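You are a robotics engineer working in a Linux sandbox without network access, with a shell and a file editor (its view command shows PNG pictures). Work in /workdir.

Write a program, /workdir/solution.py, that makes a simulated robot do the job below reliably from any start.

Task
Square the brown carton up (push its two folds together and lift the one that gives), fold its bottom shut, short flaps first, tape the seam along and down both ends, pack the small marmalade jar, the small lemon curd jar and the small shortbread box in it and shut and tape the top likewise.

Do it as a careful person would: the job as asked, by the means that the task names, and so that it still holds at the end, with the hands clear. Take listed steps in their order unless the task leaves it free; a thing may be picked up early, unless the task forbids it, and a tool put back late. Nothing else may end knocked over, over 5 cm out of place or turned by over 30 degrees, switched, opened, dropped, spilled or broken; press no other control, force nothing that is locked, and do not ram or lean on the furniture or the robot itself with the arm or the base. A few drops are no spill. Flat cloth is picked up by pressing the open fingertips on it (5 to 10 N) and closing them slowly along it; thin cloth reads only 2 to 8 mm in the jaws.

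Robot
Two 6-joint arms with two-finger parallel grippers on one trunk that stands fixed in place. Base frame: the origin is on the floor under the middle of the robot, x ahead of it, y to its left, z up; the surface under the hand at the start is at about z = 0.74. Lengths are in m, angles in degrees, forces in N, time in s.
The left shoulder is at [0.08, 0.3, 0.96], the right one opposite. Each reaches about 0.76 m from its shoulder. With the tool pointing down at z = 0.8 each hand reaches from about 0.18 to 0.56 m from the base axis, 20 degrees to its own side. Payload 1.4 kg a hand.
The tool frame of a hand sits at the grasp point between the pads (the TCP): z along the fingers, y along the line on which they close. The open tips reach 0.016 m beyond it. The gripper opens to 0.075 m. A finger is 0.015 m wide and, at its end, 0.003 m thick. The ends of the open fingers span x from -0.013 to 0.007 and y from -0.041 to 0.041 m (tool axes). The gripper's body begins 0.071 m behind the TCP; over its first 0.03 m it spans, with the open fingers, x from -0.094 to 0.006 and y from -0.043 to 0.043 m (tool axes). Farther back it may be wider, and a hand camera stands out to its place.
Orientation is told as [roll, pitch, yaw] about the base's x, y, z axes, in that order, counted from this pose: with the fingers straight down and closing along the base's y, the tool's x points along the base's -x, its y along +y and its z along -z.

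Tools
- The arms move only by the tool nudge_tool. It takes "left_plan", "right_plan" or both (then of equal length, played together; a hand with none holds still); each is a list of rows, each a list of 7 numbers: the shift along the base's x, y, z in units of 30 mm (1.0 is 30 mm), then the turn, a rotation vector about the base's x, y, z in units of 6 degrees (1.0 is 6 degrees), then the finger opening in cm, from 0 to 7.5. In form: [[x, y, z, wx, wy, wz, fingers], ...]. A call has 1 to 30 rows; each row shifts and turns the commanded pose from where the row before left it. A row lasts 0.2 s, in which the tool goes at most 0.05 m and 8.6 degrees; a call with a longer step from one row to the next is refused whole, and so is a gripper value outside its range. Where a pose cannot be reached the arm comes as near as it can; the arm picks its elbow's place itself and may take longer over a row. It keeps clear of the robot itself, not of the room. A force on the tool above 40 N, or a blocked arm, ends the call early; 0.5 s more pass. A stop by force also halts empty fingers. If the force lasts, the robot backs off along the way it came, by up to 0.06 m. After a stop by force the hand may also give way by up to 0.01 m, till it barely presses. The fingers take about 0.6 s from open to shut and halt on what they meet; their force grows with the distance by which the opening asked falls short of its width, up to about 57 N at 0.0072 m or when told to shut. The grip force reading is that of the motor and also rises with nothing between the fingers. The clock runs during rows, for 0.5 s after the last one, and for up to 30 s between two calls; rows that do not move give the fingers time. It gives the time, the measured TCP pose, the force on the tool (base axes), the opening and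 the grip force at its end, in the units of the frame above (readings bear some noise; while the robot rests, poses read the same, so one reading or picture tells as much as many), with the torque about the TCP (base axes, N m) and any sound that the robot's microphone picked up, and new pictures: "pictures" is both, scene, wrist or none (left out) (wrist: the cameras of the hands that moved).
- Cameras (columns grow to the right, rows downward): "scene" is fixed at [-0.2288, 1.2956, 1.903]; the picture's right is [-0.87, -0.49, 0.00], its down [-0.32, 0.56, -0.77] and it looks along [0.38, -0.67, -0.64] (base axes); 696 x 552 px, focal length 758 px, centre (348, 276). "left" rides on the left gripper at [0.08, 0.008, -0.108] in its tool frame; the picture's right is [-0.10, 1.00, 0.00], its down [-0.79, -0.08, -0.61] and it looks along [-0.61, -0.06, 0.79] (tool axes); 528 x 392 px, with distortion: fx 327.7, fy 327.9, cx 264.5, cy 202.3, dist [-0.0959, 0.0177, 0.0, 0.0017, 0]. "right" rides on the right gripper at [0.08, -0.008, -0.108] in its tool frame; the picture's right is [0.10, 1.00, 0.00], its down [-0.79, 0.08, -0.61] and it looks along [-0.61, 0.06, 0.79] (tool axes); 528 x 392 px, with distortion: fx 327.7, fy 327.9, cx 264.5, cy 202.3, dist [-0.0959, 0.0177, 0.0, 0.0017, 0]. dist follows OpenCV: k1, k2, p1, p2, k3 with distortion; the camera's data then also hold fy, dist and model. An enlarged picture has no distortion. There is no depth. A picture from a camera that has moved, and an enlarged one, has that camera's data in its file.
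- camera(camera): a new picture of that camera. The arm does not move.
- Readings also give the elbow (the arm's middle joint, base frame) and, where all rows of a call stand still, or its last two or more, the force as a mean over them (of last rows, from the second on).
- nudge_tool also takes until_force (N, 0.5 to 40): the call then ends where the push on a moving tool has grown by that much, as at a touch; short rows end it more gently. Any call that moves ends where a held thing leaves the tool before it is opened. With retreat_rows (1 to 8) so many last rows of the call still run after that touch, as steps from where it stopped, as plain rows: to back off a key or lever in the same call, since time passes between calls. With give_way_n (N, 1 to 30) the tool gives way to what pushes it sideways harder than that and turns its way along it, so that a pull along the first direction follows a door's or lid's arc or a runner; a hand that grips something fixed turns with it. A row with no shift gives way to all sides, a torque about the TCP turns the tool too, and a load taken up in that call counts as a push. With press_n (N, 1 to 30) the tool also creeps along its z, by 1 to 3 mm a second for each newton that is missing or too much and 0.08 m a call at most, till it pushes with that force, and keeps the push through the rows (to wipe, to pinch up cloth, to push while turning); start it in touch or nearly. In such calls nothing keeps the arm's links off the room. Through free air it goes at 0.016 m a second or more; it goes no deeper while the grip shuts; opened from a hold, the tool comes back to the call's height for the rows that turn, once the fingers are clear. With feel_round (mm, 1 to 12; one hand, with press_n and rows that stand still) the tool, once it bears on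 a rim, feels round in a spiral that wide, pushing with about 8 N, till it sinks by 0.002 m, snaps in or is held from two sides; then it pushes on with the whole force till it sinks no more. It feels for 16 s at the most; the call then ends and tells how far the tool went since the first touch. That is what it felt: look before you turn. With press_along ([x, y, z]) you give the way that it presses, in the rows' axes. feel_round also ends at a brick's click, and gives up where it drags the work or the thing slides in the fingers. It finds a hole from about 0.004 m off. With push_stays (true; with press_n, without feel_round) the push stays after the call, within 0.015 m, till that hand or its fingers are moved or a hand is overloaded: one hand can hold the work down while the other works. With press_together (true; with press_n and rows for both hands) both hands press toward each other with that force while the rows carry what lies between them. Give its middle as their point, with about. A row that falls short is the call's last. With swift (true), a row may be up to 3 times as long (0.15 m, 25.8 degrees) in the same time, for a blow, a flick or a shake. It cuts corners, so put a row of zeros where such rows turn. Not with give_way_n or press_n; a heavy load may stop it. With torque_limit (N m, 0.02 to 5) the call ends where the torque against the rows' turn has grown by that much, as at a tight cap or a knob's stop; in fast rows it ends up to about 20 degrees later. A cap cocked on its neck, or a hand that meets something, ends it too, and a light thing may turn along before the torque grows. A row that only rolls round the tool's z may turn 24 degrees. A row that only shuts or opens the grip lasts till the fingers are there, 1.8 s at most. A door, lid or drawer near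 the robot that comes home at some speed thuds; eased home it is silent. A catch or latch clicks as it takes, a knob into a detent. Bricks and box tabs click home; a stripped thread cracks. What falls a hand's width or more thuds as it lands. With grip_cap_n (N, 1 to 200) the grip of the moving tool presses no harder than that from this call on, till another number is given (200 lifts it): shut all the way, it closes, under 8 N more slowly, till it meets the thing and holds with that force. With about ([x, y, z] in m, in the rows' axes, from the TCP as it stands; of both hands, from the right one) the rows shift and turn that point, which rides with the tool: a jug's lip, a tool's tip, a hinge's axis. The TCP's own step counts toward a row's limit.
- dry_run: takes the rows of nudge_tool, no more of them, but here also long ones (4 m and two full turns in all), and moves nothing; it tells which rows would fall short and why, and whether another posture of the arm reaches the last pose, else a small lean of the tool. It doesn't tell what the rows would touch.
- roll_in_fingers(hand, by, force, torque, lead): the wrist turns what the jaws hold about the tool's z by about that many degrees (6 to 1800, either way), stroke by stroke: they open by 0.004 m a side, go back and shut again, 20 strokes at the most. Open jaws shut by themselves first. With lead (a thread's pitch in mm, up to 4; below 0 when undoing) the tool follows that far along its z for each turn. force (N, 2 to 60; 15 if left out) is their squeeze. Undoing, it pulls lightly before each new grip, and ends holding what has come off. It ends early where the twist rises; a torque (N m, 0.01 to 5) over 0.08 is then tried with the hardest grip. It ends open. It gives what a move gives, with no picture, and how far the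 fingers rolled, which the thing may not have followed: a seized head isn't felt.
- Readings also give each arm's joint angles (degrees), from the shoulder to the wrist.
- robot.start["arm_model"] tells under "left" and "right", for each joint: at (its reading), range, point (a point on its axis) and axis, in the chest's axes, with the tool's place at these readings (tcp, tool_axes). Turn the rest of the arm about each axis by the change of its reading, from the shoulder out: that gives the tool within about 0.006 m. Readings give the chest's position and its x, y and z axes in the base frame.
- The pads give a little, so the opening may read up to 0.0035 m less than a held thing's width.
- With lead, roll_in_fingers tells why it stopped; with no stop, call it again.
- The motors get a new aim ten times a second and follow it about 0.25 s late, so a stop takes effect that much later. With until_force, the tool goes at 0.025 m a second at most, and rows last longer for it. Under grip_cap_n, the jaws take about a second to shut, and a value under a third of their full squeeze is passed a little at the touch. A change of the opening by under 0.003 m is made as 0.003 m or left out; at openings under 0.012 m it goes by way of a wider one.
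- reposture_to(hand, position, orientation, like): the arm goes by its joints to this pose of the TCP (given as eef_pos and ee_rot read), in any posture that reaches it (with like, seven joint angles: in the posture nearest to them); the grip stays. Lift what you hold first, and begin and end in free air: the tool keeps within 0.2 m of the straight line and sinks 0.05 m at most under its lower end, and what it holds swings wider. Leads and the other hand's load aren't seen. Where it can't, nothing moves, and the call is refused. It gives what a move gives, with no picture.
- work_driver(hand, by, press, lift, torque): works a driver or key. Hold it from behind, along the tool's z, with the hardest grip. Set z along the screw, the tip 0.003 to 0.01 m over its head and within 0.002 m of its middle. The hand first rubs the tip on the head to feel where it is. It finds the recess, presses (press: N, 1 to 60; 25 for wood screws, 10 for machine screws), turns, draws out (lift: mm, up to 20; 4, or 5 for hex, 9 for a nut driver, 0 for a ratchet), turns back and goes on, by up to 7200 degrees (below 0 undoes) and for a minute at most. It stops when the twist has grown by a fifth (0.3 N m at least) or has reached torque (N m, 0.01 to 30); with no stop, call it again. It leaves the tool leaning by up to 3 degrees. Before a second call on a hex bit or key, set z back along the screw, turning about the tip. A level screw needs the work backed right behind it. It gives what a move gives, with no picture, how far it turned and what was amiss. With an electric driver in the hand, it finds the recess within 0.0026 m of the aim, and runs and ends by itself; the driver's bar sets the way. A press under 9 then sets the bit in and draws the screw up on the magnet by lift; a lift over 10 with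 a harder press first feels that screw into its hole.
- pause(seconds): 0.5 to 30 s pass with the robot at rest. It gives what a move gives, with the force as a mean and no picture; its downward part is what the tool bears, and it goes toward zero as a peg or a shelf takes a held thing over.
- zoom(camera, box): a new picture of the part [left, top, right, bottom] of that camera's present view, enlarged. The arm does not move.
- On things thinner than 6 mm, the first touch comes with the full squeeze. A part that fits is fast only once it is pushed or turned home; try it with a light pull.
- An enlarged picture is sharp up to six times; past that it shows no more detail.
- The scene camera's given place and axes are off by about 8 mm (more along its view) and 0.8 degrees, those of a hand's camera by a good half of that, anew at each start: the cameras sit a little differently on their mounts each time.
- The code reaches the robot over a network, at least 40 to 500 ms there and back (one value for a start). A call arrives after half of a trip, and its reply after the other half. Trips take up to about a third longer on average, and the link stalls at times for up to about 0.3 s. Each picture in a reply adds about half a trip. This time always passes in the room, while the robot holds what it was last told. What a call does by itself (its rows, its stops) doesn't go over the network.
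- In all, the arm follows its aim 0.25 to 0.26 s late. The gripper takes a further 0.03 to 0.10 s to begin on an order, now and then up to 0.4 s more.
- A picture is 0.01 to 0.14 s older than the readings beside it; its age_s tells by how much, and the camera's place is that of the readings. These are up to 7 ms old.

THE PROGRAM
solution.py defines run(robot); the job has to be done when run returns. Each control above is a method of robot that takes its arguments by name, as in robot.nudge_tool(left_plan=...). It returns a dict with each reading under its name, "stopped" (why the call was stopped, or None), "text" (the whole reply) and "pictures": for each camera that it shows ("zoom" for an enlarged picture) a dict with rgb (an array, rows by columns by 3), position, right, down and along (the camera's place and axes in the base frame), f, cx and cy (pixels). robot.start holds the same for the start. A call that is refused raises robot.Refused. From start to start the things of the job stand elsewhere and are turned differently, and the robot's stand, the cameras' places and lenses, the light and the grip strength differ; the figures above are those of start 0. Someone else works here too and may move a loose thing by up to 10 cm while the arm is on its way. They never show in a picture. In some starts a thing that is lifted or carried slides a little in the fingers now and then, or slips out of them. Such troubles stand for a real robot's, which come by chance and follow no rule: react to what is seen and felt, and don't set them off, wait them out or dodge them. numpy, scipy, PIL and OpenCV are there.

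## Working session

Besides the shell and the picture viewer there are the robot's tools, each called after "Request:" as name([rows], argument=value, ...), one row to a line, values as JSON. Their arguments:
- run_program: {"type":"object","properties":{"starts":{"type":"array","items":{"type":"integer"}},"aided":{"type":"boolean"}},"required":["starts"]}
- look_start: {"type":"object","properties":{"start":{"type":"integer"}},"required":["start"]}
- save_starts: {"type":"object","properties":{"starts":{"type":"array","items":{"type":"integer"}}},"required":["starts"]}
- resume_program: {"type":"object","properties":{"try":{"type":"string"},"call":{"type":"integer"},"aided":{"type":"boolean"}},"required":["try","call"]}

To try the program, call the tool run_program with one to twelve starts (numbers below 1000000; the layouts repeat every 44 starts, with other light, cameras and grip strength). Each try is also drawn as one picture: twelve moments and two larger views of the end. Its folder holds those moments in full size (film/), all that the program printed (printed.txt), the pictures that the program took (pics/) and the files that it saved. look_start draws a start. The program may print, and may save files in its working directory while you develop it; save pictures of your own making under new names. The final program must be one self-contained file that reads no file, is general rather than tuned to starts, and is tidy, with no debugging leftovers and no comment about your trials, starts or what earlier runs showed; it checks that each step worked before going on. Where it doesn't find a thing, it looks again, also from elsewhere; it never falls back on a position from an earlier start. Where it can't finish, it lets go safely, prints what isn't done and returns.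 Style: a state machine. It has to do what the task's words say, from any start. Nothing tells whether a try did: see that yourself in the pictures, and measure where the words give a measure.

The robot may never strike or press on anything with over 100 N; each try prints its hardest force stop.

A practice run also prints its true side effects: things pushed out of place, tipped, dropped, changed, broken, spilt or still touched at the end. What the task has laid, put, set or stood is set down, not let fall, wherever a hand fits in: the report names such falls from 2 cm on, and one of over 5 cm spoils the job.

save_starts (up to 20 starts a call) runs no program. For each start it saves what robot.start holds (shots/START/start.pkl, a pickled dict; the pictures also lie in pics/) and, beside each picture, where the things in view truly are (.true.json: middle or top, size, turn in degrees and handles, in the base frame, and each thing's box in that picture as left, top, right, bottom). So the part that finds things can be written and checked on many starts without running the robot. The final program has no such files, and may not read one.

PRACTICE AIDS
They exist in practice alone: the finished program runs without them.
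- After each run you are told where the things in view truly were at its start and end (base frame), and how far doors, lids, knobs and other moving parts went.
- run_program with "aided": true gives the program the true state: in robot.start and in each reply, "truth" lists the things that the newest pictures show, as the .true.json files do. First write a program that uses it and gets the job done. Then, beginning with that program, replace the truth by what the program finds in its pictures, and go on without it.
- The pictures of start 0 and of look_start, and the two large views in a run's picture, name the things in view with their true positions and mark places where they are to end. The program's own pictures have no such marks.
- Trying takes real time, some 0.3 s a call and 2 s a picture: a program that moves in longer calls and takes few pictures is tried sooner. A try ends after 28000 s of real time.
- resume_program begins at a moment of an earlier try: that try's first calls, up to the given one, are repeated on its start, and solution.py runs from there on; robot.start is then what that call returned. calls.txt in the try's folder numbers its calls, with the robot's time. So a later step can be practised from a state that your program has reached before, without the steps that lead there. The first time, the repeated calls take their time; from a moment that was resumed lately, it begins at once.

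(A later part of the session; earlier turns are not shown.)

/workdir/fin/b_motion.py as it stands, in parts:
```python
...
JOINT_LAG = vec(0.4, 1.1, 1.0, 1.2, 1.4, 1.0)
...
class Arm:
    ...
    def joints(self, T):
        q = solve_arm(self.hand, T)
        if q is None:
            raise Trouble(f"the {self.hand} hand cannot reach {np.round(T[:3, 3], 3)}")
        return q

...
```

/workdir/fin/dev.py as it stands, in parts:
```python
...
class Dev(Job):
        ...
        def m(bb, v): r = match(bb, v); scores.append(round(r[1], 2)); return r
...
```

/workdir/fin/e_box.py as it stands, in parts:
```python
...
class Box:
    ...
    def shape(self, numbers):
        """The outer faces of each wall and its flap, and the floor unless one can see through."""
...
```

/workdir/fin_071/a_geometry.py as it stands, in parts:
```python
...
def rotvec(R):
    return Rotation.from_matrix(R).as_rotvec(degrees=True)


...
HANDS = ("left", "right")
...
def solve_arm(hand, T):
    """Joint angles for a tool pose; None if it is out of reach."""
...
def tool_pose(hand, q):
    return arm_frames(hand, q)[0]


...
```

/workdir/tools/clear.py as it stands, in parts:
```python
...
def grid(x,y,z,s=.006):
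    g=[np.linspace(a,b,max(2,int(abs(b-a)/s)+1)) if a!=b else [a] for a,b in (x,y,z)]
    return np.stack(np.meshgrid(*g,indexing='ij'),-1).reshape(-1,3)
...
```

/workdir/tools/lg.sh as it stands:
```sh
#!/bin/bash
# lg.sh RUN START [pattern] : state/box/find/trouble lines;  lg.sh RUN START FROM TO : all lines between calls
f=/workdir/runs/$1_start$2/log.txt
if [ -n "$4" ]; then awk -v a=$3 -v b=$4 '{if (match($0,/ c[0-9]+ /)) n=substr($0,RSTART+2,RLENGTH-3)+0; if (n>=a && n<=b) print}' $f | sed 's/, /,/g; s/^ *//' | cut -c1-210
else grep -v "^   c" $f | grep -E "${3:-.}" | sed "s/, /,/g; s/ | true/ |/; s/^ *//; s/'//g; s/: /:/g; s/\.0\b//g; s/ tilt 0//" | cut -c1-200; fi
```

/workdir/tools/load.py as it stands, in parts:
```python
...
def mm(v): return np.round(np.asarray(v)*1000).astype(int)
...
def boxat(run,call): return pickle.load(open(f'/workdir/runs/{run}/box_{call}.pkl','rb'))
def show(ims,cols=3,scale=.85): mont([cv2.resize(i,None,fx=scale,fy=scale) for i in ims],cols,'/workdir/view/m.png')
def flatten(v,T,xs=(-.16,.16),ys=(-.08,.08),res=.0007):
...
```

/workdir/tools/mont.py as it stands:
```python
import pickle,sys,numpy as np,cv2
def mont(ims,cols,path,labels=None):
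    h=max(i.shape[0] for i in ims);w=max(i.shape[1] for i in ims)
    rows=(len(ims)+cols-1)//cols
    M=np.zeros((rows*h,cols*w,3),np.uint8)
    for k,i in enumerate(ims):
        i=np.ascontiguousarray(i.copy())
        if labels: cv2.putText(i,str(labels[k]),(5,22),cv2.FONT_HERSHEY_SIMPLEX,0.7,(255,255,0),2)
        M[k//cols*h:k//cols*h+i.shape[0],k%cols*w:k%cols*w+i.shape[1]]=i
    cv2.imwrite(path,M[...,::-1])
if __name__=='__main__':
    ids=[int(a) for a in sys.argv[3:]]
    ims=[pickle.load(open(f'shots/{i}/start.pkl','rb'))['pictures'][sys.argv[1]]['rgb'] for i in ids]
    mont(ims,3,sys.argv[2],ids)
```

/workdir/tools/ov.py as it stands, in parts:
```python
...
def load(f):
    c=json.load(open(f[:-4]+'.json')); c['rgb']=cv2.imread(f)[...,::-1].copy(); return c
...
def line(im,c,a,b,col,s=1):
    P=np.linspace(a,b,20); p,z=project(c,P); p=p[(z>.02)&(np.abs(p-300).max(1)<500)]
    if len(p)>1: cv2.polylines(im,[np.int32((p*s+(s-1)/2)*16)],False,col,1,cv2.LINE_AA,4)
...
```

```bash
cd /workdir; cat fin/b_motion.py
```

```text
# ---------------------------------------------------------------- moving the arms

JOINT_LAG = vec(0.4, 1.1, 1.0, 1.2, 1.4, 1.0)
JOINT_STIFFNESS = vec(80, 80, 80, 10, 10, 10)
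JOINT_FLEX = vec(0, 0.035, 0.02, 0.3, 0, 0)
JOINT_PLAY = vec(0.2, 0.03, 0.02, 0.07, 0.22, 0.09)
CLEARANCE = 0.022


def read_pose(reply, hand):
    R = Rotation.from_euler("xyz", reply[hand + "_ee_rot"], degrees=True).as_matrix() @ DOWN
    return pose(reply[hand + "_eef_pos"], R)


def camera_pose(shot):
    return pose(shot["position"], Rotation.from_matrix(np.column_stack([shot["right"], shot["down"], shot["along"]])).as_matrix())


class Arm:
    """One arm: where it is wanted, what it was told, and how far each joint must be led against its friction and give."""

    def __init__(self, hand, start):
        self.hand = hand
        self.grip = min(7.5, round(start[hand + "_gripper_width"] * 100, 1))
        self.bias, self.lag, self.way = np.zeros(6), JOINT_LAG.copy(), np.zeros(6)
        self.offset, self.mount_error, self.tint = np.zeros(6), np.eye(4), vec(-0.03, -0.1)
        self.mount = inv(read_pose(start, hand)) @ camera_pose(start["pictures"][hand])
        self.carry()
        self.forget(start)

    def carry(self, balls=(), weight=0.0, centre=0 * EZ, working_point=TIP * EZ):
        """Note what the hand holds, in the tool frame; with nothing given, it is empty."""
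        self.held, self.load, self.load_point, self.push_point = balls, weight, centre, working_point

    def forget(self, reply):
        """Start afresh from where the arm stands."""
        self.told, self.goal = read_pose(reply, self.hand), self.place(reply)
        self.q = self.joints(self.goal)
        self.way, self.trim, self.run, self.push = np.zeros((4, 6))

    def joints(self, T):
        q = solve_arm(self.hand, T)
        if q is None:
            raise Trouble(f"the {self.hand} hand cannot reach {np.round(T[:3, 3], 3)}")
        return q

    def slack(self, q):
        """How far weight and play put the links from what the motors read."""
        return JOINT_FLEX * weight_torque(self.hand, q) - JOINT_PLAY * self.way

    def place(self, reply):
        """Where the tool truly is at these readings."""
        q = self.joints(read_pose(reply, self.hand))
        return tool_pose(self.hand, q + self.offset + self.slack(q))

    def balls(self, q=None):
        return arm_balls(self.hand, self.q if q is None else q, self.grip / 100, self.held)

    def order(self):
        R, weight = self.goal[:3, :3], self.load * EZ
        wrench = self.push + np.r_[weight, np.cross(R @ self.push_point, self.push[:3]) + np.cross(R @ self.load_point, weight)]
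        give = np.degrees(jacobian(self.hand, self.q).T @ wrench / JOINT_STIFFNESS)
        q = self.q - self.offset - self.slack(self.q) + self.bias + self.way * self.lag + self.trim + give
        return tool_pose(self.hand, np.clip(q, JOINT_RANGE[:, 0] + 0.5, JOINT_RANGE[:, 1] - 0.5))

    def head_for(self, T, push):
        """The order that brings the arm one step on, to T, pushing there with the given force."""
        q = self.joints(T)
        step = q - self.q
        self.run = np.where(self.run * step >= 0, self.run + step, step)
        flips = (np.abs(self.run) > 0.15) & (np.sign(self.run) != self.way)
        self.way = np.where(flips, np.sign(self.run), self.way)
        self.trim[flips] = 0
        self.q, self.goal, self.push = q, T, push
        return self.order()

    def learn(self, T):
        """Take in how a move through free air ended."""
        short = np.clip(self.q - self.joints(T), -2, 2)
        went = np.abs(self.run) > 2.0
        self.bias += np.where(went, 0.35 * short, 0)
        self.lag = np.clip(self.lag + np.where(went, 0.25 * short * self.way, 0), 0.5 * JOINT_LAG, 1.8 * JOINT_LAG)

    def correct(self, T):
        """The order that takes up what is left between T and the goal."""
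        short = np.clip(self.q - self.joints(T), -4, 4)
        off = np.abs(short) > 0.12
        back = off & (np.sign(short) != self.way)
        self.trim = np.where(back, 0, self.trim + np.where(off, short, 0))
        self.way = np.where(back, np.sign(short), self.way)
        self.run = np.where(back, 0, self.run)
        return self.order()


def between_balls(a, b):
    """For each of the balls a, its gap to the nearest of the balls b."""
    return (norm(a[0][..., None, :] - b[0][..., None, :, :], axis=-1) - b[1]).min(-1) - a[1]


def room_around(balls, blocks, other=None):
    """For each ball, its gap to the table, the trunk, the blocks and the other arm's balls."""
    centres, radii = balls
    gaps = np.minimum(distance_to(TRUNK + blocks, centres), centres[..., 2] - TABLE) - radii
    return gaps if other is None else np.minimum(gaps, between_balls(balls, other) - 0.012)


def rows_between(hand, a, b):
    """Joint angles on the straight way from a to b, a row's travel apart."""
    T = tool_pose(hand, np.linspace(a, b, 7))
    n = max(1, math.ceil(6 * max(max(d / 0.04, turn / 7.6) for d, turn in map(apart, T, T[1:]))))
    return np.linspace(a, b, n + 1)[1:]


def route(arm, end, blocks, other):
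    """Joint angles, row by row, that take the arm to `end` clear of the blocks and the other arm."""
    hand, ends = arm.hand, np.array([arm.q, end])
    at_ends = arm.balls(ends)
    room_at_ends = room_around(at_ends, blocks, other)
    nodes = list(ends)
    for T in tool_pose(hand, ends):
        back, aside = -T[:3, 2], EY * SIDE[hand]
        for shift in (EZ * 0.04, EZ * 0.09, EZ * 0.16, back * 0.05, back * 0.08 + EZ * 0.06, aside * 0.06, aside * 0.1 + EZ * 0.06):
            U = eased(hand, shifted(T, shift))
            nodes += [solve_arm(hand, U)] if joint_margin(hand, U) > 2 else []
    dice = np.random.default_rng(0)
    spread = ends[0] + dice.random((40, 1)) * (end - ends[0]) + dice.normal(vec(-5, -8, -8, 0, 0, 0), vec(15, 12, 15, 20, 15, 25), (40, 6))
    nodes = np.vstack([nodes, np.clip(spread, JOINT_RANGE[:, 0] + vec(9, 9, 28, 6, 25, 6), JOINT_RANGE[:, 1] - vec(9, 9, 9, 6, 25, 6))])

    def clear(q, margin):
        balls = arm.balls(q)
        moved = norm(balls[0][:, None] - at_ends[0], axis=-1)
        needed = np.minimum(margin, (room_at_ends + moved * margin * 8 - 0.003).min(1))
        return (room_around(balls, blocks, other) >= needed).all(1)

    for margin in (CLEARANCE, CLEARANCE / 3):
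        usable = clear(nodes, margin)
        cost = (norm((nodes[:, None] - nodes) * vec(1.5, 1.5, 1.3, 1, 1, 0.8), axis=-1) + 8) * np.outer(usable, usable)
        checked = set()
        for _ in range(150):
            before, path = dijkstra(cost, indices=1, return_predecessors=True)[1], [0]
            if before[0] < 0:
                break
            for _ in nodes:
                path += [before[path[-1]]] if path[-1] != 1 else []
            for a, b in set(zip(path, path[1:])) - checked:
                checked.add((a, b))
                if not clear(np.linspace(nodes[a], nodes[b], 3 + int(cost[a, b] / 3.5)), margin).all():
                    cost[a, b] = cost[b, a] = 0
                    break
            else:
                return np.vstack([rows_between(hand, nodes[a], nodes[b]) for a, b in zip(path, path[1:])])
    raise Trouble(f"the {hand} hand finds no free way")


def placed(frame, path):
    """A station or a list of stations, given in a frame, in the base frame."""
    if isinstance(path, list):
        return [placed(frame, station) for station in path]
    if isinstance(path, tuple):
        return frame @ path[0], (np.reshape(path[1], (-1, 3)) @ frame[:3, :3].T).ravel(), *path[2:]
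    return frame @ path


class Mover:
    """Both arms, moved along paths of tool poses in the base frame."""

    def __init__(self, robot):
        self.robot = robot
        self.last = robot.start
        self.heard = ""
        self.arms = {h: Arm(h, robot.start) for h in HANDS}

    def obstacles(self):
        return []

    def take(self, reply):
        self.last = reply
        self.heard += " ".join(re.findall(r"heard:.*", reply["text"]))
        return reply

    def at(self, hand):
        return self.arms[hand].place(self.last)

    def goal(self, hand):
        return self.arms[hand].goal

    def width(self, hand):
        return self.last[hand + "_gripper_width"]

    def miss(self, hand):
        """How far the fingertips are from where they were sent."""
        return tip_of(self.at(hand)) - tip_of(self.goal(hand))

    def send(self, orders, loose=False, **options):
        """Play a list of orders (a pose and an opening each) for each hand. With `loose`, things may part from the fingers."""
        hands = list(orders)
        told, grips = {h: [self.arms[h].told] for h in hands}, {h: [None] for h in hands}
        for ends in zip(*orders.values()):
            starts = [told[h][-1] for h in hands]
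            gaps = np.array([apart(A, B) for A, (B, _) in zip(starts, ends)])
            n = max(1, math.ceil((gaps / (0.048, 8.4)).max()))
            for h, A, (B, grip) in zip(hands, starts, ends):
                told[h] += [blend(A, B, (i + 1) / n) for i in range(n)]
                grips[h] += [grip] * n
        total = len(told[hands[0]]) - 1
        size = math.ceil(total / math.ceil(total / 30))

        def row(h, i):
            A, B = told[h][i], told[h][i + 1]
            return [float(x) for x in (*((B[:3, 3] - A[:3, 3]) / 0.03), *(rotvec(B[:3, :3] @ A[:3, :3].T) / 6), grips[h][i + 1])]

        for a in range(0, total, size):
            b = min(total, a + size)
            reply = self.take(self.robot.nudge_tool(**{h + "_plan": [row(h, i) for i in range(a, b)] for h in hands}, **options))
            stop = reply["stopped"] or ("a row fell short" if "out of reach" in reply["text"] and not options else "")
            if loose and "left the tool" in stop:
                stopped_in = re.search(r"row (\d+)", stop)
                at = min(total, a + int(stopped_in[1]) + 1) if stopped_in else b
                for h in hands:
                    self.arms[h].told = read_pose(reply, h)
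                return self.send({h: list(zip(told[h][at:], grips[h][at:])) for h in hands}, at < total, **options)
            if stop:
                for h in hands:
                    self.arms[h].forget(reply)
                raise Trouble(stop.split(";")[0])
            for h in hands:
                self.arms[h].told = told[h][b]

    def move(self, step=0.03, deg=5.5, grip=None, rest=0, loose=False, **paths):
        """Move hands in step through their lists of stations: a pose, or a pose with a force to push with and an opening."""
        paths = {h: p if isinstance(p, list) else [p] for h, p in paths.items()}
        steps = {h: [(self.goal(h), self.arms[h].push, self.arms[h].grip if grip is None else grip)] for h in paths}
        for i in range(max(map(len, paths.values()))):
            legs = {}
            for h, p in paths.items():
                end = p[min(i, len(p) - 1)]
                end = end if isinstance(end, tuple) else (end,)
                T, push, opening = *end, *(None, 0 * EZ, steps[h][-1][2])[len(end):]
                legs[h] = (*steps[h][-1], T, np.r_[push, 0, 0, 0][:6], opening)
            sizes = np.array([(*apart(A, B), norm(g - f)) for A, f, _, B, g, _ in legs.values()])
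            n = max(1, math.ceil((sizes / (step, deg, 3.0)).max() - 1e-6))
            for h, (A, f, a, B, g, b) in legs.items():
                steps[h] += [(blend(A, B, t), f + t * (g - f), round(a + t * (b - a), 2)) for t in np.arange(1, n + 1) / n]
        for h in paths:
            for T, _, _ in steps[h]:
                self.arms[h].joints(T)
        for h in paths:
            self.arms[h].grip = steps[h][-1][2]
        self.send({h: [(self.arms[h].head_for(T, f), g) for T, f, g in p[1:] + p[-1:] * rest] for h, p in steps.items()}, loose)

    def travel(self, grip=None, settle=None, **goals):
        """Take one hand or both through free air to these poses, round whatever is in the way."""
        blocks, ends = self.obstacles(), {h: self.arms[h].joints(T) for h, T in goals.items()}
        wanted = {h: self.arms[h].grip if grip is None else grip for h in goals}
        for h in goals:
            self.arms[h].grip = max(self.arms[h].grip, wanted[h])
        for order in itertools.permutations(goals):
            stands, ways = {h: self.arms[h].q for h in HANDS}, {}
            try:
                for h in order:
                    ways[h] = route(self.arms[h], ends[h], blocks, self.arms[OTHER[h]].balls(stands[OTHER[h]]))
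                    stands[h] = ends[h]
                break
            except Trouble:
                continue
        else:
            raise Trouble(f"the {' or '.join(goals)} hand finds no free way")
        turns = [[h] for h in order]
        if len(order) == 2:
            rows = np.arange(max(map(len, ways.values())))
            if between_balls(*(self.arms[h].balls(ways[h][np.minimum(rows, len(ways[h]) - 1)]) for h in HANDS)).min() > 0.035:
                turns = [order]
        for hands in turns:
            self.move(step=0.06, deg=11, **{h: [(T, 0 * EZ, wanted[h]) for T in tool_pose(h, ways[h])] for h in hands})
            for h in hands:
                self.arms[h].learn(self.at(h))
        if settle:
            self.settle(goals, settle)

    def settle(self, hands, within=0.003, tries=2):
        """Take up the last millimetres of a move in free air."""
        for _ in range(tries):
            off = [h for h in hands if norm(self.miss(h)) > within or apart(self.at(h), self.goal(h))[1] > 1.5]
            if off:
                self.send({h: [(self.arms[h].correct(self.at(h)), self.arms[h].grip)] for h in off})

    def fingers(self, hand, opening, force=200):
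        self.arms[hand].grip = opening
        self.send({hand: [(self.arms[hand].told, opening)] * 3}, True, grip_cap_n=force)
        return self.width(hand)
```

```bash
cd /workdir; tools/lg.sh 074 4 195 208 | cut -c1-190; echo; tools/lg.sh 074 4 250 263 | cut -c1-190; echo; tools/lg.sh 074 4 664 676 | cut -c1-190; ls runs/074_start4/film; grep -n "" runs/074_start4/calls.txt | sed -n '563,566p' | cut -c1-200
```

```text
c195 t350 travel:541<take_gun:1669 R[2,5,-4] a2 f[9,1,-1] w22 
== c195 t350 real665 tape
c196 t352 tape:1682<<module>:74 R[0,-1,1] a1 f[-1,-1,3] w22 
c197 t354 tape:1685<<module>:74 R[-1,2,2] a1 f[4,-8,1] w22 L[2,-5,-2] a1 f[-4,5,12] w46 
c198 t360 tape:1688<<module>:74 R[-1,-1,5] a1 f[-4,-6,-7] w22 L[0,-3,-3] a1 f[-1,0,12] w46  rip,rip 
c199 t362 tape:1690<<module>:74 R[-1,1,6] a2 f[1,-2,6] w22  rip 
c200 t364 tape:1691<<module>:74 R[-2,0,-1] a1 f[-1,-8,3] w22  rip 
c201 t367 tape:1693<<module>:74 L[0,0,0] a1 f[5,-2,3] w46 
c202 t371 travel:541<tape:1695 L[-3,-2,-2] a1 f[-6,-3,-4] w46 
c204 t379 tape:1696<<module>:74 R[-3,-6,12] a2 f[0,-12,-4] w22  rip,rip,rip  rip,rip 
c205 t381 tape:1699<<module>:74 R[-2,1,-5] a1 f[2,11,-5] w22 
c206 t382 tape:1699<<module>:74 R[-1,1,-3] a1 f[2,10,-3] w22 
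c207 t384 tape:1699<<module>:74 R[-2,1,-3] a1 f[3,8,-4] w22  snap 
c208 t388 tape:1704<<module>:74 R[-1,-7,3] a3 f[5,4,1] w22 

c250 t470 travel:541<take_gun:1669 R[6,0,-7] a2 f[9,0,-2] w22 
== c250 t470 real838 tape
c251 t472 tape:1682<<module>:74 R[0,1,-3] a1 f[0,-2,2] w22 
c252 t474 tape:1685<<module>:74 R[-2,6,2] a1 f[12,-3,-3] w22 L[-4,-1,-3] a2 f[-5,4,19] w46 
c253 t480 tape:1688<<module>:74 R[-1,2,1] a1 f[-5,-7,-8] w22 L[-4,0,-4] a2 f[-3,1,19] w46  rip,rip,rip 
c254 t482 tape:1690<<module>:74 R[-1,3,7] a2 f[0,-2,8] w22  rip 
c255 t484 tape:1691<<module>:74 R[1,3,-3] a1 f[-2,-7,3] w22  rip 
c256 t487 tape:1693<<module>:74 L[3,-5,3] a2 f[4,-4,3] w46 
c257 t491 travel:541<tape:1695 L[-1,1,-2] a0 f[-7,-4,-4] w46 
c259 t500 tape:1696<<module>:74 R[-2,-1,7] a2 f[0,-11,-3] w22  rip,rip,rip  rip 
c260 t501 tape:1699<<module>:74 R[-1,2,2] a2 f[2,11,-5] w22 
c261 t502 tape:1699<<module>:74 R[0,1,4] a1 f[1,10,-4] w22 
c262 t504 tape:1699<<module>:74 R[1,-1,2] a1 f[4,9,-3] w22  snap 
c263 t507 tape:1704<<module>:74 R[3,-9,10] a3 f[6,4,0] w22 

c664 t1307 travel:541<take_gun:1669 R[6,1,-1] a2 f[9,-1,-6] w22 
== c664 t1307 real2225 tape
c665 t1308 tape:1682<<module>:74 R[4,-1,-5] a2 f[0,-2,5] w22 
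c666 t1309 settle:552<tape:1683 R[2,-2,-1] a2 f[10,0,-9] w22 
c667 t1310 settle:552<tape:1683 R[1,-1,8] a2 f[3,-1,-12] w22 
c668 t1312 tape:1685<<module>:74 R[3,0,8] a2 f[11,-5,-10] w22 L[-8,5,-5] a2 f[-4,3,18] w46 
c669 t1318 tape:1688<<module>:74 R[8,-3,-12] a0 f[-5,-8,-4] w22 L[-8,7,-5] a2 f[0,0,18] w46  rip 
c670 t1320 tape:1690<<module>:74 R[8,2,-7] a1 f[2,-1,5] w22 
c671 t1323 tape:1691<<module>:74 R[10,-4,-5] a1 f[-3,-8,8] w22 
c672 t1326 tape:1693<<module>:74 L[6,0,2] a1 f[4,-3,0] w46 
c673 t1330 travel:541<tape:1695 L[3,2,1] a1 f[-6,-4,-5] w46 
c675 t1338 tape:1696<<module>:74 R[19,-2,0] a1 f[0,-12,0] w22  snap 
c676 t1342 tape:1704<<module>:74 R[9,-11,14] a5 f[7,5,-3] w22 
00_0s.png
01_46s.png
02_97s.png
03_136s.png
04_216s.png
05_301s.png
06_480s.png
07_660s.png
08_815s.png
09_959s.png
10_1187s.png
11_1359s.png
563:563 1085.2 s nudge_tool
564:564 1086.6 s nudge_tool
565:565 1087.5 s nudge_tool
566:566 1088.5 s nudge_tool
```

```bash
cd /workdir; cat > /tmp/s2.py <<'E'
exec(open('/workdir/tools/load.py').read())
np.set_printoptions(precision=1)
for run,lo,hi in (('074_start4',196,204),('074_start4',564,574),('074_start20',470,478)):
    L=pickle.load(open(f'/workdir/runs/{run}/joints.pkl','rb')); print(run)
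    for e in L:
        if lo<=e['c']<=hi and e['h']=='right':
            qt,qr=solve_arm('right',e['told']),solve_arm('right',e['read'])
            print(e['c'],'q',e['q'],'told-read',qt-qr,'way',e['way'].astype(int),'bias',e['bias'],'trim',e['trim'],'read',mm(e['read'][:3,3]), 'j',e['joints'][2])
E
python3 /tmp/s2.py | cut -c1-260; cat fin/a_geometry.py | sed -n '95,265p'
```

```text
074_start4
196 q [ 15.7 -17.3 151.4 -44.1  86.4  -5. ] told-read [ 0.8 -0.2 -0.1 -8.6  2.2 -1.7] way [ 1  1  1 -1  1 -1] bias [ 0.3  0.  -0.3 -0.   0.8  0.1] trim [0. 0. 0. 0. 0. 0.] read [ 429 -184 1061] j 0.0
197 q [ 22.6 -17.3 151.4 -44.1  93.3  -5. ] told-read [ 2.5 -0.5 -0.7 -7.5 -4.3  7.4] way [ 1  1  1 -1  1 -1] bias [ 0.3  0.  -0.3 -0.   0.8  0.1] trim [0. 0. 0. 0. 0. 0.] read [ 419 -157 1062] j 0.0
198 q [ 43.6 -19.  134.  -25.  114.4 -20. ] told-read [ 0.3  0.1 -3.3 -6.9  1.2 -2.6] way [ 1  1 -1 -1  1 -1] bias [ 0.3  0.  -0.3 -0.   0.8  0.1] trim [0. 0. 0. 0. 0. 0.] read [ 392  -88 1140] j 0.0
199 q [ 45.2 -17.1 136.9 -29.8 116.  -22. ] told-read [0.4 1.3 1.4 0.8 0.  0.4] way [ 1  1  1 -1  1 -1] bias [ 0.3  0.  -0.3 -0.   0.8  0.1] trim [0. 0. 0. 0. 0. 0.] read [ 390  -80 1124] j 0.0
200 q [ 55.3  -9.7 132.5 -32.8 126.1 -30. ] told-read [ 0.6  2.2 -0.8  2.2  0.4  2.3] way [ 1  1 -1 -1  1 -1] bias [ 0.3  0.  -0.3 -0.   0.8  0.1] trim [0. 0. 0. 0. 0. 0.] read [ 373  -36 1114] j 0.0
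204 q [ 80.4  35.9  90.  -35.9 151.2 -45. ] told-read [ 0.5  0.4 -3.1 -3.2  0.7 -2.7] way [ 1  1 -1 -1  1 -1] bias [ 0.3  0.  -0.3 -0.   0.8  0.1] trim [0. 0. 0. 0. 0. 0.] read [ 292  186 1080] j 0.0
074_start4
564 q [ 17.4  -7.4 165.4 -68.   91.1  -5. ] told-read [-1.1 -2.7  1.7 -6.2 -0.7  0.3] way [ 1  1  1 -1  1 -1] bias [-1.1 -1.6  1.5  0.9 -0.8  0.5] trim [ 0.   0.   0.   0.   0.  -0.8] read [ 408 -198  996] j 0.0
565 q [ 17.4  -7.4 165.4 -68.   91.1  -5. ] told-read [-1.9 -5.1  1.6 -2.8 -3.9  1.6] way [-1 -1  1  1 -1  1] bias [-1.1 -1.6  1.5  0.9 -0.8  0.5] trim [0.  0.  0.6 0.  0.  0. ] read [ 404 -195  992] j 0.0
566 q [ 17.4  -7.4 165.4 -68.   91.1  -5. ] told-read [-2.2 -5.3 -0.6 -2.  -3.7  1.2] way [-1 -1 -1  1 -1  1] bias [-1.1 -1.6  1.5  0.9 -0.8  0.5] trim [-0.6 -0.9  0.   0.8 -1.2  0.9] read [ 403 -192  997] j 0.0
567 q [ 25.1  -6.7 164.9 -68.1  98.8  -5. ] told-read [ 0.7 -3.7 -0.6 -3.3 -7.4  9.3] way [ 1  1 -1  1  1  1] bias [-1.1 -1.6  1.5  0.9 -0.8  0.5] trim [0.  0.  0.  0.8 0.  0.9] read [ 398 -170  987] j 0.0
568 q [ 47.6 -16.  148.4 -42.4 121.2 -20. ] told-read [ 0.5 -3.3 -1.3 -3.4  0.9 -0.9] way [ 1  1 -1 -1  1 -1] bias [-1.1 -1.6  1.5  0.9 -0.8  0.5] trim [0. 0. 0. 0. 0. 0.] read [ 381  -99 1060] j 0.0
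569 q [ 49.2 -12.  150.3 -48.3 122.8 -22. ] told-read [ 0.6 -2.2  2.6  2.1 -0.3  1.6] way [ 1  1  1 -1  1 -1] bias [-1.1 -1.6  1.5  0.9 -0.8  0.5] trim [0. 0. 0. 0. 0. 0.] read [ 379  -92 1046] j 0.0
570 q [ 58.8  -0.9 145.3 -54.5 132.5 -30. ] told-read [ 1.4 -0.5  1.5  4.3  0.7  4.2] way [ 1  1 -1 -1  1 -1] bias [-1.1 -1.6  1.5  0.9 -0.8  0.5] trim [0. 0. 0. 0. 0. 0.] read [ 368  -49 1036] j 0.0
574 q [ 81.2  45.6  93.2 -48.8 154.9 -45. ] told-read [ 1.3 -1.4 -0.3 -1.   1.9  0.4] way [ 1  1 -1 -1  1 -1] bias [-1.1 -1.6  1.5  0.9 -0.8  0.5] trim [0. 0. 0. 0. 0. 0.] read [ 307  185 1002] j 0.0
074_start20
470 q [ 14.3  -6.7 164.9 -68.1  87.4  -5. ] told-read [ 1.1  0.1 -0.7 -8.3  2.3 -1.6] way [ 1  1  1 -1  1 -1] bias [ 0.3 -0.   0.  -0.3  0.7  0.1] trim [0. 0. 0. 0. 0. 0.] read [ 419 -203  982] j 0.0
471 q [ 21.9  -6.6 164.7 -68.2  95.   -5. ] told-read [ 2.3  0.1 -2.6 -8.  -5.   7.6] way [ 1  1 -1 -1  1 -1] bias [ 0.3 -0.   0.  -0.3  0.7  0.1] trim [0. 0. 0. 0. 0. 0.] read [ 411 -174  987] j 0.0
472 q [ 44.6 -17.6 149.4 -41.9 117.6 -20. ] told-read [ 1.   0.7 -3.3 -6.6  1.7 -2.7] way [ 1  1 -1 -1  1 -1] bias [ 0.3 -0.   0.  -0.3  0.7  0.1] trim [0. 0. 0. 0. 0. 0.] read [ 387 -104 1058] j 0.0
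473 q [ 46.3 -13.6 151.5 -47.9 119.3 -22. ] told-read [ 0.4  1.2  0.1 -1.4  0.1  0.1] way [ 1  1  1 -1  1 -1] bias [ 0.3 -0.   0.  -0.3  0.7  0.1] trim [0. 0. 0. 0. 0. 0.] read [ 383  -94 1033] j 0.0
474 q [ 56.6  -2.7 147.3 -54.6 129.6 -30. ] told-read [ 0.7  2.2 -0.5  1.4 -0.3  3.2] way [ 1  1 -1 -1  1 -1] bias [ 0.3 -0.   0.  -0.3  0.7  0.1] trim [0. 0. 0. 0. 0. 0.] read [ 370  -49 1024] j 0.0
478 q [ 80.8  43.3  97.7 -51.  153.8 -45. ] told-read [ 0.3  0.6 -2.7 -2.8  0.5 -2.7] way [ 1  1 -1 -1  1 -1] bias [ 0.3 -0.   0.  -0.3  0.7  0.1] trim [0. 0. 0. 0. 0. 0.] read [297 183 987] j 0.0
def apply(T, points):
    return np.asarray(points, float) @ T[:3, :3].T + T[:3, 3]


def blend(A, B, t):
    w = rotvec(B[:3, :3] @ A[:3, :3].T)
    return pose(A[:3, 3] + t * (B[:3, 3] - A[:3, 3]), from_rotvec(t * w) @ A[:3, :3])


def apart(A, B):
    """Distance and angle between two poses."""
    return norm(A[:3, 3] - B[:3, 3]), norm(rotvec(A[:3, :3] @ B[:3, :3].T))


def aim(fingers, camera_side):
    """Tool axes with z along `fingers` and x as near as can be to `camera_side`."""
    z = unit(fingers)
    x = unit(camera_side - z * (z @ camera_side))
    return np.column_stack([x, np.cross(z, x), z])


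def leaning(toward, deg):
    """Tool axes with the fingers pointing down and toward somewhere, the camera on the side they point away from."""
    return aim(lean(toward, deg), -toward - EZ)


def block(T, low, high):
    """A block between two corners given in the frame T: its pose and its half sizes."""
    low, high = np.array(low, float), np.array(high, float)
    return T @ pose((low + high) / 2), (high - low) / 2


def grown(blocks, margin):
    return [(T, half + margin) for T, half in blocks]


def distance_to(blocks, points):
    """The signed distance from each point to the nearest of the blocks."""
    nearest = np.full(points.shape[:-1], 9.0)
    for T, half in blocks:
        out = np.abs((points - T[:3, 3]) @ T[:3, :3]) - half
        nearest = np.minimum(nearest, norm(np.maximum(out, 0), axis=-1) + np.minimum(out.max(-1), 0))
    return nearest


# ---------------------------------------------------------------- the arms' kinematics and bulk

HANDS = ("left", "right")
SIDE = {"left": 1.0, "right": -1.0}
OTHER = {"left": "right", "right": "left"}
DOWN = np.diag([-1.0, 1.0, -1.0])
JOINT_RANGE = np.array([[-148, 173], [-88, 118], [2, 175], [-88, 88], [2, 178], [-118, 118]], float)
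UPPER_ARM, FOREARM, WRIST_DROP = 0.264, math.hypot(0.245, 0.06), 0.074
FOREARM_BEND = math.atan2(0.06, 0.245)
WRIST_IN_TOOL = vec(-0.044, 0.0, -0.1664)
CAMERA_IN_TOOL = vec(0.08, 0.0, -0.108)
TIP = 0.016
TRUNK = [block(np.eye(4), (-0.06, -0.43, 0.805), (0.16, 0.43, 0.885)), block(np.eye(4), (-0.06, -0.03, 0.8), (0.0, 0.03, 1.6))]

# Balls (x, y, z, radius) in the tool frame that cover one shut finger, and the rest of the gripper.
FINGER_BALLS = np.array([(x, y, z, r) for z, y, r, xs in (
    (0.010, 0.002, 0.007, (0.0,)), (-0.002, 0.003, 0.008, (0.0, -0.013)), (-0.018, 0.004, 0.009, (-0.001, -0.016, -0.030)),
    (-0.036, 0.008, 0.011, (-0.003, -0.022, -0.040, -0.055)), (-0.054, 0.011, 0.013, (-0.006, -0.030, -0.060, -0.085))) for x in xs])
PALM_BALLS = np.array([(x, y, -0.073, 0.017) for x in (-0.010, -0.045, -0.080) for y in (-0.030, 0.0, 0.030)]
                      + [(-0.044, 0, z, 0.034) for z in (-0.100, -0.125, -0.150, -0.175)]
                      + [(x, 0, -0.125, 0.014) for x in (0.0, 0.025, 0.050)] + [(0.085, 0, -0.123, 0.026)])


def tip(p, R):
    """The tool pose that puts the fingertips at p."""
    return pose(p - R[:, 2] * TIP, R)


def tip_of(T):
    return T[:3, 3] + T[:3, 2] * TIP


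def shoulder(hand):
    return vec(0.06, 0.3 * SIDE[hand], 0.96)


def outward(hand, p):
    return unit((p - shoulder(hand)) * LEVEL)


def solve_arm(hand, T):
    """Joint angles for a tool pose; None if it is out of reach."""
    R, s = T[:3, :3], SIDE[hand]
    d = T[:3, 3] + R @ WRIST_IN_TOOL - shoulder(hand)
    q1 = math.atan2(d[1], d[0])
    out, across = vec(math.cos(q1), math.sin(q1), 0), vec(-math.sin(q1), math.cos(q1), 0)
    z = R[:, 2]
    sideways = math.asin(max(-1.0, min(1.0, z @ across)))
    pitch = math.atan2(-(z @ out), -z[2])
    r = d @ out - 0.02 + WRIST_DROP * math.sin(pitch)
    h = d[2] + WRIST_DROP * math.cos(pitch)
    c = (r * r + h * h - UPPER_ARM ** 2 - FOREARM ** 2) / (2 * UPPER_ARM * FOREARM)
    if abs(c) > 1:
        return None
    bend = math.acos(c)
    q2 = math.atan2(r, h) - math.atan2(FOREARM * math.sin(bend), UPPER_ARM + FOREARM * math.cos(bend))
    q3 = bend + FOREARM_BEND
    unrolled = EZ * math.sin(pitch) - out * math.cos(pitch)
    roll = math.atan2(-(unrolled @ R[:, 1]), unrolled @ R[:, 0])
    return np.degrees([-s * q1, q2, q3, math.pi + pitch - q2 - q3, math.pi / 2 + s * sideways, -s * roll])


def joint_margin(hand, T):
    """Degrees left to the nearest joint stop in this pose; negative where it cannot be reached."""
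    q = solve_arm(hand, T)
    return -90.0 if q is None else min((q - JOINT_RANGE[:, 0]).min(), (JOINT_RANGE[:, 1] - q).min(), q[2] - 25)


def eased(hand, T, margin=5):
    """The pose T, leant away from the shoulder no more than the arm needs to get there."""
    p = T[:3, 3]
    axis = np.cross(outward(hand, p), EZ)
    return next((U for U in (turned(T, p, axis, a) for a in range(0, 70, 2)) if joint_margin(hand, U) >= margin), T)


def arm_frames(hand, q):
    """For one or many sets of joint angles: the tool pose, a point on each joint's axis, and those axes."""
    s = SIDE[hand]
    R = rot(EZ, -s * q[..., 0])
    p = shoulder(hand) + 0 * R[..., 0]
    points, axes = [p], [R @ (-s * EZ)]
    links = ((0.02 * EX, EY, 0), (UPPER_ARM * EZ, EY, 90), (vec(0.245, 0, 0.06), EY, 90), (-WRIST_DROP * EZ, s * EX, 90), (0 * EX, s * EZ, 0))
    for i, (offset, axis, zero) in enumerate(links):
        p = p + R @ offset
        points.append(p)
        axes.append(R @ axis)
        R = R @ rot(axis, q[..., i + 1] - zero)
    R = R @ DOWN
    return pose(p - R @ WRIST_IN_TOOL, R), np.stack(points, -2), np.stack(axes, -2)


def tool_pose(hand, q):
    return arm_frames(hand, q)[0]


def jacobian(hand, q):
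    T, points, axes = arm_frames(hand, q)
    return np.vstack([np.cross(axes, T[:3, 3] - points).T, axes.T])


def weight_torque(hand, q):
    """What the wrist's and the gripper's weight asks of each joint."""
    T, points, axes = arm_frames(hand, q)
    masses = ((1.0, points[1:3].mean(0), 2), (0.9, points[2:4].mean(0), 3), (0.4, points[3], 3),
              (0.4, points[3:5].mean(0), 4), (0.35, points[4], 5), (0.7, apply(T, (-0.035, 0, -0.085)), 6))
    return sum((np.cross(centre - points, -9.81 * mass * EZ) * axes).sum(1) * (np.arange(6) < joints) for mass, centre, joints in masses)


def arm_balls(hand, q, opening, held=()):
    """Centres and radii of balls that cover the arm and what it holds, for one or many sets of joint angles."""
    T, points, axes = arm_frames(hand, q)
    finger = FINGER_BALLS + vec(0, opening / 2, 0, 0)
    tool = np.vstack([finger, finger * vec(1, -1, 1, 1), PALM_BALLS, *held])
    _, root, elbow, knuckle, wrist, _ = np.moveaxis(points, -2, 0)
    motor = axes[..., 4, :] * SIDE[hand]
    links = [(wrist + motor * 0.04, 0.045), (wrist + motor * 0.075, 0.045), (knuckle, 0.052), ((knuckle + wrist) / 2 + motor * 0.03, 0.042)]
    links += [(knuckle + t * (elbow - knuckle), 0.04) for t in np.linspace(0.2, 1, 6)]
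    links += [(elbow + t * (root - elbow), 0.042) for t in (0.17, 0.34, 0.5)]
    centres = tool[:, :3] @ np.swapaxes(T[..., :3, :3], -1, -2) + T[..., None, :3, 3]
    return np.concatenate([centres, np.stack([c for c, _ in links], -2)], -2), np.r_[tool[:, 3], [r for _, r in links]]


def gaze(camera, target, roll=0.0):
    """The tool pose in which the hand's camera stands there and has the target in the part of its view clear of the fingers."""
    R = aim(target - camera, -EZ) @ rot(EZ, roll) @ rot(EY, 22)
    return pose(camera - R @ CAMERA_IN_TOOL, R)
```

```bash
cd /workdir; grep -n "TEXT" -A1 runs/074_start*/log.txt | cut -c1-420; cat > /tmp/s2.py <<'E'
exec(open('/workdir/tools/load.py').read())
np.set_printoptions(precision=1)
for run in ('074_start4',):
    L=pickle.load(open(f'/workdir/runs/{run}/joints.pkl','rb')); print(run)
    for e in L:
        if e['h']=='right' and 'travel' in e['who'] and 'look' in e['who'] and 330<e['c']<600:
            print(e['c'],'told-read',mm(e['told'][:3,3]-e['read'][:3,3]),rotvec(e['told'][:3,:3]@e['read'][:3,:3].T),'bias',e['bias'])
E
python3 /tmp/s2.py | cut -c1-260
```

```text
runs/074_start34/log.txt:153:   TEXT stopped in row 3 (right hand): the held thing left the tool; the commanded pose is now the measured one
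runs/074_start34/log.txt-154-   c168 t271 take_gun:1662<<module>:74 R[0, 0, 0] a0 f[0, 0, 0] w0 stopped in row 3 (right hand): the held thing left the tool; the commanded pose is now the measured one
074_start4
349 told-read [-5 -1  8] [ 0.  -0.7  2.5] bias [ 0.1  0.1 -0.3 -0.2 -0.6  0.2]
357 told-read [-1  0  6] [-0.7 -0.1 -0.7] bias [ 0.   0.4 -0.4 -0.1 -0.6  0.2]
366 told-read [ -4 -10  -3] [-2.4 -0.3  0.6] bias [-0.2  0.2 -0.6 -0.7 -0.3 -0.2]
380 told-read [-8 -8 -6] [-1.9  1.4 -1.2] bias [-0.4  0.6 -0.8 -1.5 -0.4 -0.2]
400 told-read [ 3  4 -1] [ 2.6 -0.2 -1.7] bias [-0.1  0.3 -0.5 -1.  -0.3 -0.1]
418 told-read [9 8 6] [ 2.  -0.9 -0.6] bias [-0.1  0.3 -0.2 -0.9 -0.3 -0. ]
448 told-read [-2 -2  0] [ 0.9 -0.2 -0.1] bias [-0.2  0.1 -0.1 -0.4 -0.3 -0. ]
464 told-read [-8 -4 -2] [ 0.   1.9 -0.4] bias [-0.2  0.4 -0.5  0.1 -0.5 -0.6]
470 told-read [ 4  7 13] [ 3.1 -2.  -0. ] bias [-0.2  0.3 -0.8 -0.1 -0.1 -0.2]
488 told-read [-10  -4  -5] [-0.1  2.5 -1.5] bias [-0.2  0.4 -0.5 -0.2 -0.4 -1. ]
494 told-read [ 5  5 11] [ 2.6 -2.1 -0.4] bias [ 0.   0.2 -0.5 -0.1  0.1  0.2]
512 told-read [-12  -7  -6] [-0.   2.7 -1.3] bias [-0.1  0.3 -0.5 -0.2 -0.4 -0.5]
520 told-read [-3  2  3] [ 1.4  0.1 -0.3] bias [-0.3  0.  -0.2 -0.  -0.1 -0.3]
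537 told-read [-14 -10   3] [ 0.   1.1 -1.8] bias [-0.4 -0.4 -0.  -0.1 -0.2 -0.4]
553 told-read [-15 -12   3] [-1.2  1.7 -3. ] bias [-0.1 -1.1  0.7  0.2 -0.5 -0.1]
581 told-read [-18  -9 -10] [-1.2  2.9  2.4] bias [-1.3 -1.2  1.7  0.2 -0.9  0.2]
589 told-read [-15 -13  -9] [-1.2  2.2 -2.1] bias [-0.7 -1.1  1.4  1.  -0.2 -0.4]
597 told-read [-15 -13 -11] [-1.6  2.3 -2.9] bias [-0.4 -1.3  1.6  0.8 -0.4  0.1]
```

```bash
cd /workdir; tools/lg.sh 074 4 496 562 | cut -c1-150 | grep -v "^BOX\|^BARE"
```

```text
== c496 t962 real1595 fold_left
c497 t966 travel:541<hold_back_flap:1539 R[-1,-3,-1] a2 f[-10,-2,-3] w60 
c498 t967 settle:552<travel:545 R[3,6,7] a4 f[-11,-3,-2] w60 
c499 t968 settle:552<travel:545 R[0,-1,0] a1 f[0,0,4] w60 
c500 t970 hold_back_flap:1540<fold_left:1554 R[-2,-3,-3] a1 f[2,-1,4] w60 
c501 t971 fingers:556<pinch:1520 R[-1,-2,-3] a1 f[-3,-2,5] w3 
c502 t973 hold_back_flap:1543<fold_left:1554 R[4,-7,-5] a1 f[-10,-8,0] w3 
c503 t974 plant:1533<fold_left:1555 R[7,-6,-4] a1 f[12,2,7] w3 
c505 t977 travel:541<fold_left:1563 L[-6,0,-5] a1 f[0,0,5] w0 
c506 t978 settle:552<travel:545 L[6,-1,4] a2 f[-2,-1,-4] w0 
c507 t979 settle:552<travel:545 L[1,-1,1] a0 f[5,-4,-1] w0 
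c508 t983 fold_left:1565<<module>:74 L[2,4,-3] a1 f[-6,3,4] w0 
c509 t985 fold_left:1566<<module>:74 L[6,-2,2] a1 f[7,-4,0] w0 
c510 t986 unpinch:1526<fold_left:1568 R[9,-6,-2] a2 f[8,-1,0] w3 
c511 t988 fingers:556<unpinch:1527 R[2,3,1] a1 f[2,-1,-1] w60 
c512 t992 travel:541<look:1080 R[1,7,2] a1 f[4,4,5] w75 L[1,3,3] a1 f[2,0,-3] w75 
== c514 t992 real1647 crease_left
c515 t996 travel:541<crease_left:1578 L[1,-2,1] a0 f[0,0,3] w46 
c516 t999 crease_left:1579<<module>:74 L[4,-3,3] a2 f[-1,0,8] w42 
c518 t1003 crease_left:1580<<module>:74 L[5,-4,6] a2 f[-3,0,7] w12 
c518 t1003 crease_left:1580<<module>:74 L[5,-4,6] a2 f[-3,0,7] w12 
c519 t1005 crease_left:1581<<module>:74 L[-1,3,-4] a1 f[-1,-1,-5] w60 
c520 t1008 travel:541<look:1080 R[9,11,2] a1 f[-2,-3,-5] w75 L[-2,0,0] a1 f[3,-3,6] w74 
== c522 t1008 real1673 fold_right
c523 t1013 travel:541<fold_right:1596 L[1,3,0] a1 f[0,1,4] w49 
c524 t1014 settle:552<travel:545 L[5,2,1] a2 f[1,3,3] w49 
c525 t1014 settle:552<travel:545 L[1,-2,0] a0 f[-7,-2,0] w49 
c526 t1016 fold_right:1597<<module>:74 L[-4,-3,2] a1 f[0,2,4] w49 
c527 t1017 fingers:556<pinch:1520 L[1,-3,3] a1 f[-2,1,5] w3 
c528 t1018 fold_right:1602<<module>:74 L[1,-3,2] a1 f[0,2,9] w3 
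c530 t1022 travel:541<fold_right:1606 R[0,1,-7] a2 f[-1,1,5] w0 
c531 t1023 settle:552<travel:545 R[8,2,2] a2 f[6,2,0] w0 
c532 t1024 settle:552<travel:545 R[5,1,2] a1 f[7,0,-2] w0 
c533 t1026 fold_right:1607<<module>:74 R[18,4,11] a4 f[-6,-2,4] w0 
c534 t1029 fold_right:1608<<module>:74 L[-2,-3,-1] a0 f[1,-2,9] w3 
c535 t1032 fold_right:1609<<module>:74 R[10,6,3] a2 f[5,3,0] w0 
c536 t1034 fold_right:1612<<module>:74 L[-9,-2,-1] a2 f[1,3,9] w3 
c537 t1036 travel:541<look:1080 R[13,5,8] a3 f[2,-2,-5] w75 
== c538 t1036 real1734 fold_long
c539 t1040 travel:541<fold_long:1621 R[1,-4,-5] a1 f[-2,2,5] w0 
c540 t1041 settle:552<travel:545 R[6,4,2] a2 f[9,2,0] w0 
c541 t1042 settle:552<travel:545 R[4,5,6] a2 f[0,0,-7] w0 
c542 t1045 fold_long:1629<<module>:74 L[-9,-2,-2] a1 f[0,1,11] w3 R[-6,0,-2] a1 f[0,2,13] w0 
c543 t1047 fold_long:1633<<module>:74 L[-3,-2,3] a2 f[-6,2,-2] w3 
c544 t1048 unpinch:1526<fold_long:1634 L[-2,-2,3] a2 f[-3,3,-5] w3 
c545 t1049 fingers:556<unpinch:1527 L[-2,-3,3] a2 f[-3,1,-6] w30 
c546 t1050 fold_long:1635<<module>:74 L[2,0,0] a1 f[6,-4,-6] w30 
c547 t1053 travel:541<fold_long:1637 L[6,-2,8] a2 f[-7,5,-2] w46 
c548 t1054 fold_long:1638<<module>:74 L[-3,6,-5] a1 f[0,2,3] w46 
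c549 t1055 settle:552<fold_long:1639 L[5,-3,3] a2 f[-6,4,0] w46 
c550 t1059 fold_long:1644<<module>:74 L[-6,4,-4] a1 f[4,0,14] w46 R[4,2,-1] a2 f[2,1,7] w0 
c551 t1061 fold_long:1647<<module>:74 R[3,5,1] a1 f[7,3,-2] w0 
c552 t1063 fold_long:1648<<module>:74 L[-1,1,-5] a1 f[-3,2,12] w46 
c553 t1065 travel:541<look:1080 R[7,4,3] a3 f[1,-2,-5] w74 
== c554 t1065 real1796 take_gun
c555 t1071 travel:541<lift:1187 R[4,0,9] a3 f[-8,5,0] w74 
FIND c556 tape gun [389,-408] -> [396,-406] 67 share 0.81 | true [404,-401,769] 68.0 0
c557 t1073 lift:1195<lift:1420 R[-1,3,7] a3 f[0,-1,4] w74 
c558 t1074 settle:552<lift:1196 R[4,4,1] a2 f[0,1,4] w74 
c559 t1075 settle:552<lift:1196 R[-11,6,1] a3 f[-7,5,2] w74 
c560 t1077 fingers:556<lift:1197 R[-10,7,3] a3 f[-8,7,2] w22 
c561 t1078 lift:1204<lift:1420 R[-2,4,3] a2 f[1,0,-8] w22 
c562 t1080 take_gun:1662<<module>:74 R[-1,4,0] a2 f[1,1,-10] w22 
```

```bash
cd /workdir; cat > /tmp/s3.py <<'E'
exec(open('/workdir/tools/load.py').read())
import matplotlib; matplotlib.use('Agg'); import matplotlib.pyplot as plt
fig,ax=plt.subplots(4,2,figsize=(14,10))
for i,run in enumerate(('074_start4','074_start20','074_start10','074_start34')):
    L=pickle.load(open(f'/workdir/runs/{run}/joints.pkl','rb'))
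    for j,h in enumerate(HANDS):
        X=[]
        for e in L:
            if e['h']==h and e['who'].startswith('travel') and not e['stop'] and e['load']==0:
                qt=solve_arm(h,e['told'])
                if qt is None: continue
                P=tool_pose(h,qt-e['way']*JOINT_LAG)
                X.append((e['c'],*(1000*(e['read'][:3,3]-P[:3,3]))))
        X=np.array(X); ax[i,j].plot(X[:,0],X[:,1:],'.-'); ax[i,j].set_title(run+' '+h); ax[i,j].grid(); ax[i,j].set_ylim(-25,25)
plt.tight_layout(); plt.savefig('/workdir/view/m.png',dpi=90)
E
python3 /tmp/s3.py
```

```text
Traceback (most recent call last):
  File "/tmp/s3.py", line 2, in <module>
    import matplotlib; matplotlib.use('Agg'); import matplotlib.pyplot as plt
    ^^^^^^^^^^^^^^^^^
ModuleNotFoundError: No module named 'matplotlib'
```

View /workdir/view/m.png

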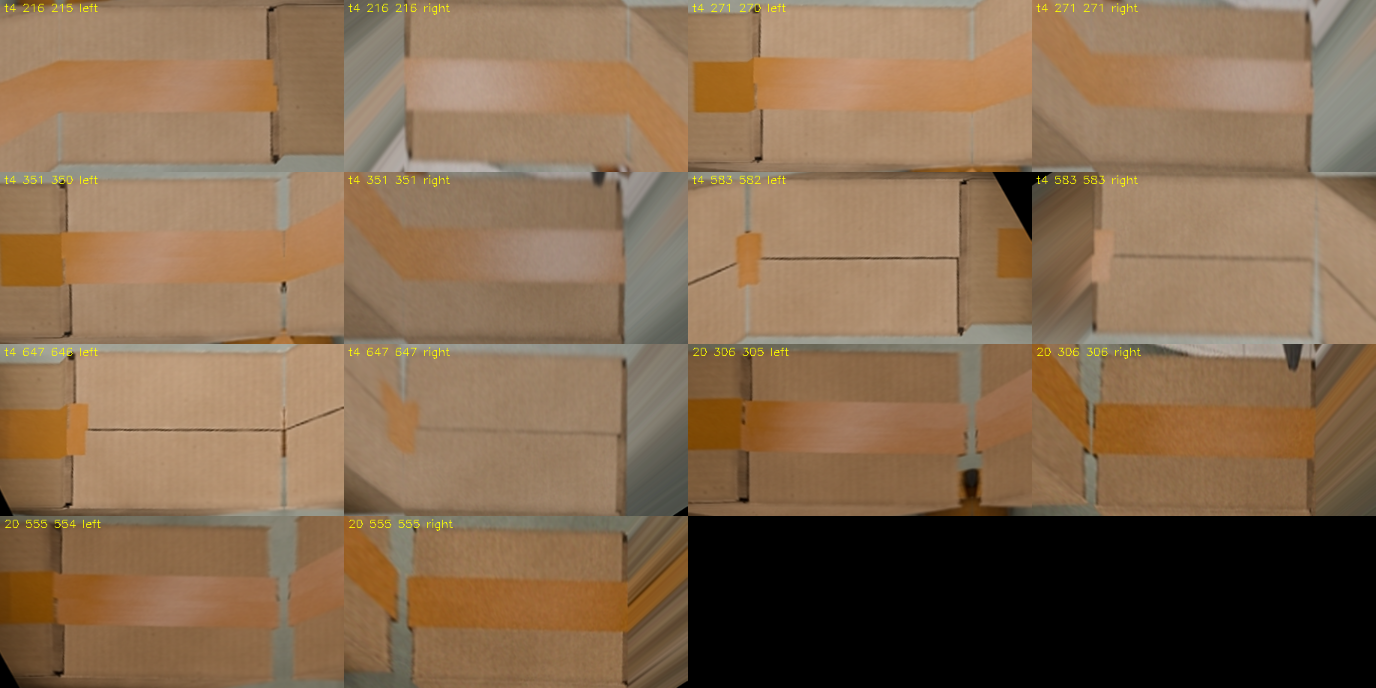

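```bash
cd /workdir; cat >> tools/load.py <<'E'
def plot(X,title,xr,yr,w=660,h=200):
    im=np.full((h,w,3),255,np.uint8); f=lambda x,y:(int((x-xr[0])/(xr[1]-xr[0])*w),int((yr[1]-y)/(yr[1]-yr[0])*h))
    for y in np.linspace(*yr,5): cv2.line(im,f(xr[0],y),f(xr[1],y),(200,200,200))
    for x in range(0,int(xr[1]),100): cv2.line(im,f(x,yr[0]),f(x,yr[1]),(220,220,220))
    for k,c in zip(range(1,X.shape[1]),((255,0,0),(0,160,0),(0,0,255),(200,0,200),(0,180,180),(0,0,0))):
        for a,b in zip(X,X[1:]): cv2.line(im,f(a[0],a[k]),f(b[0],b[k]),c,1,cv2.LINE_AA)
    cv2.putText(im,title,(5,15),0,.5,(0,0,0),1); return im
E
cat > /tmp/s3.py <<'E'
exec(open('/workdir/tools/load.py').read())
ims=[]
for i,run in enumerate(('074_start4','074_start20','074_start10','074_start34')):
    L=pickle.load(open(f'/workdir/runs/{run}/joints.pkl','rb'))
    for j,h in enumerate(HANDS):
        X=[]
        for e in L:
            if e['h']==h and e['who'].startswith('travel') and not e['stop'] and e['load']==0:
                qt=solve_arm(h,e['told'])
                if qt is None: continue
                P=tool_pose(h,qt-e['way']*JOINT_LAG)
                X.append((e['c'],*(1000*(e['read'][:3,3]-P[:3,3]))))
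        ims.append(plot(np.array(X),run+' '+h,(0,700),(-20,20)))
show(ims,2,1)
E
python3 /tmp/s3.py
```

```text
(no output)
```

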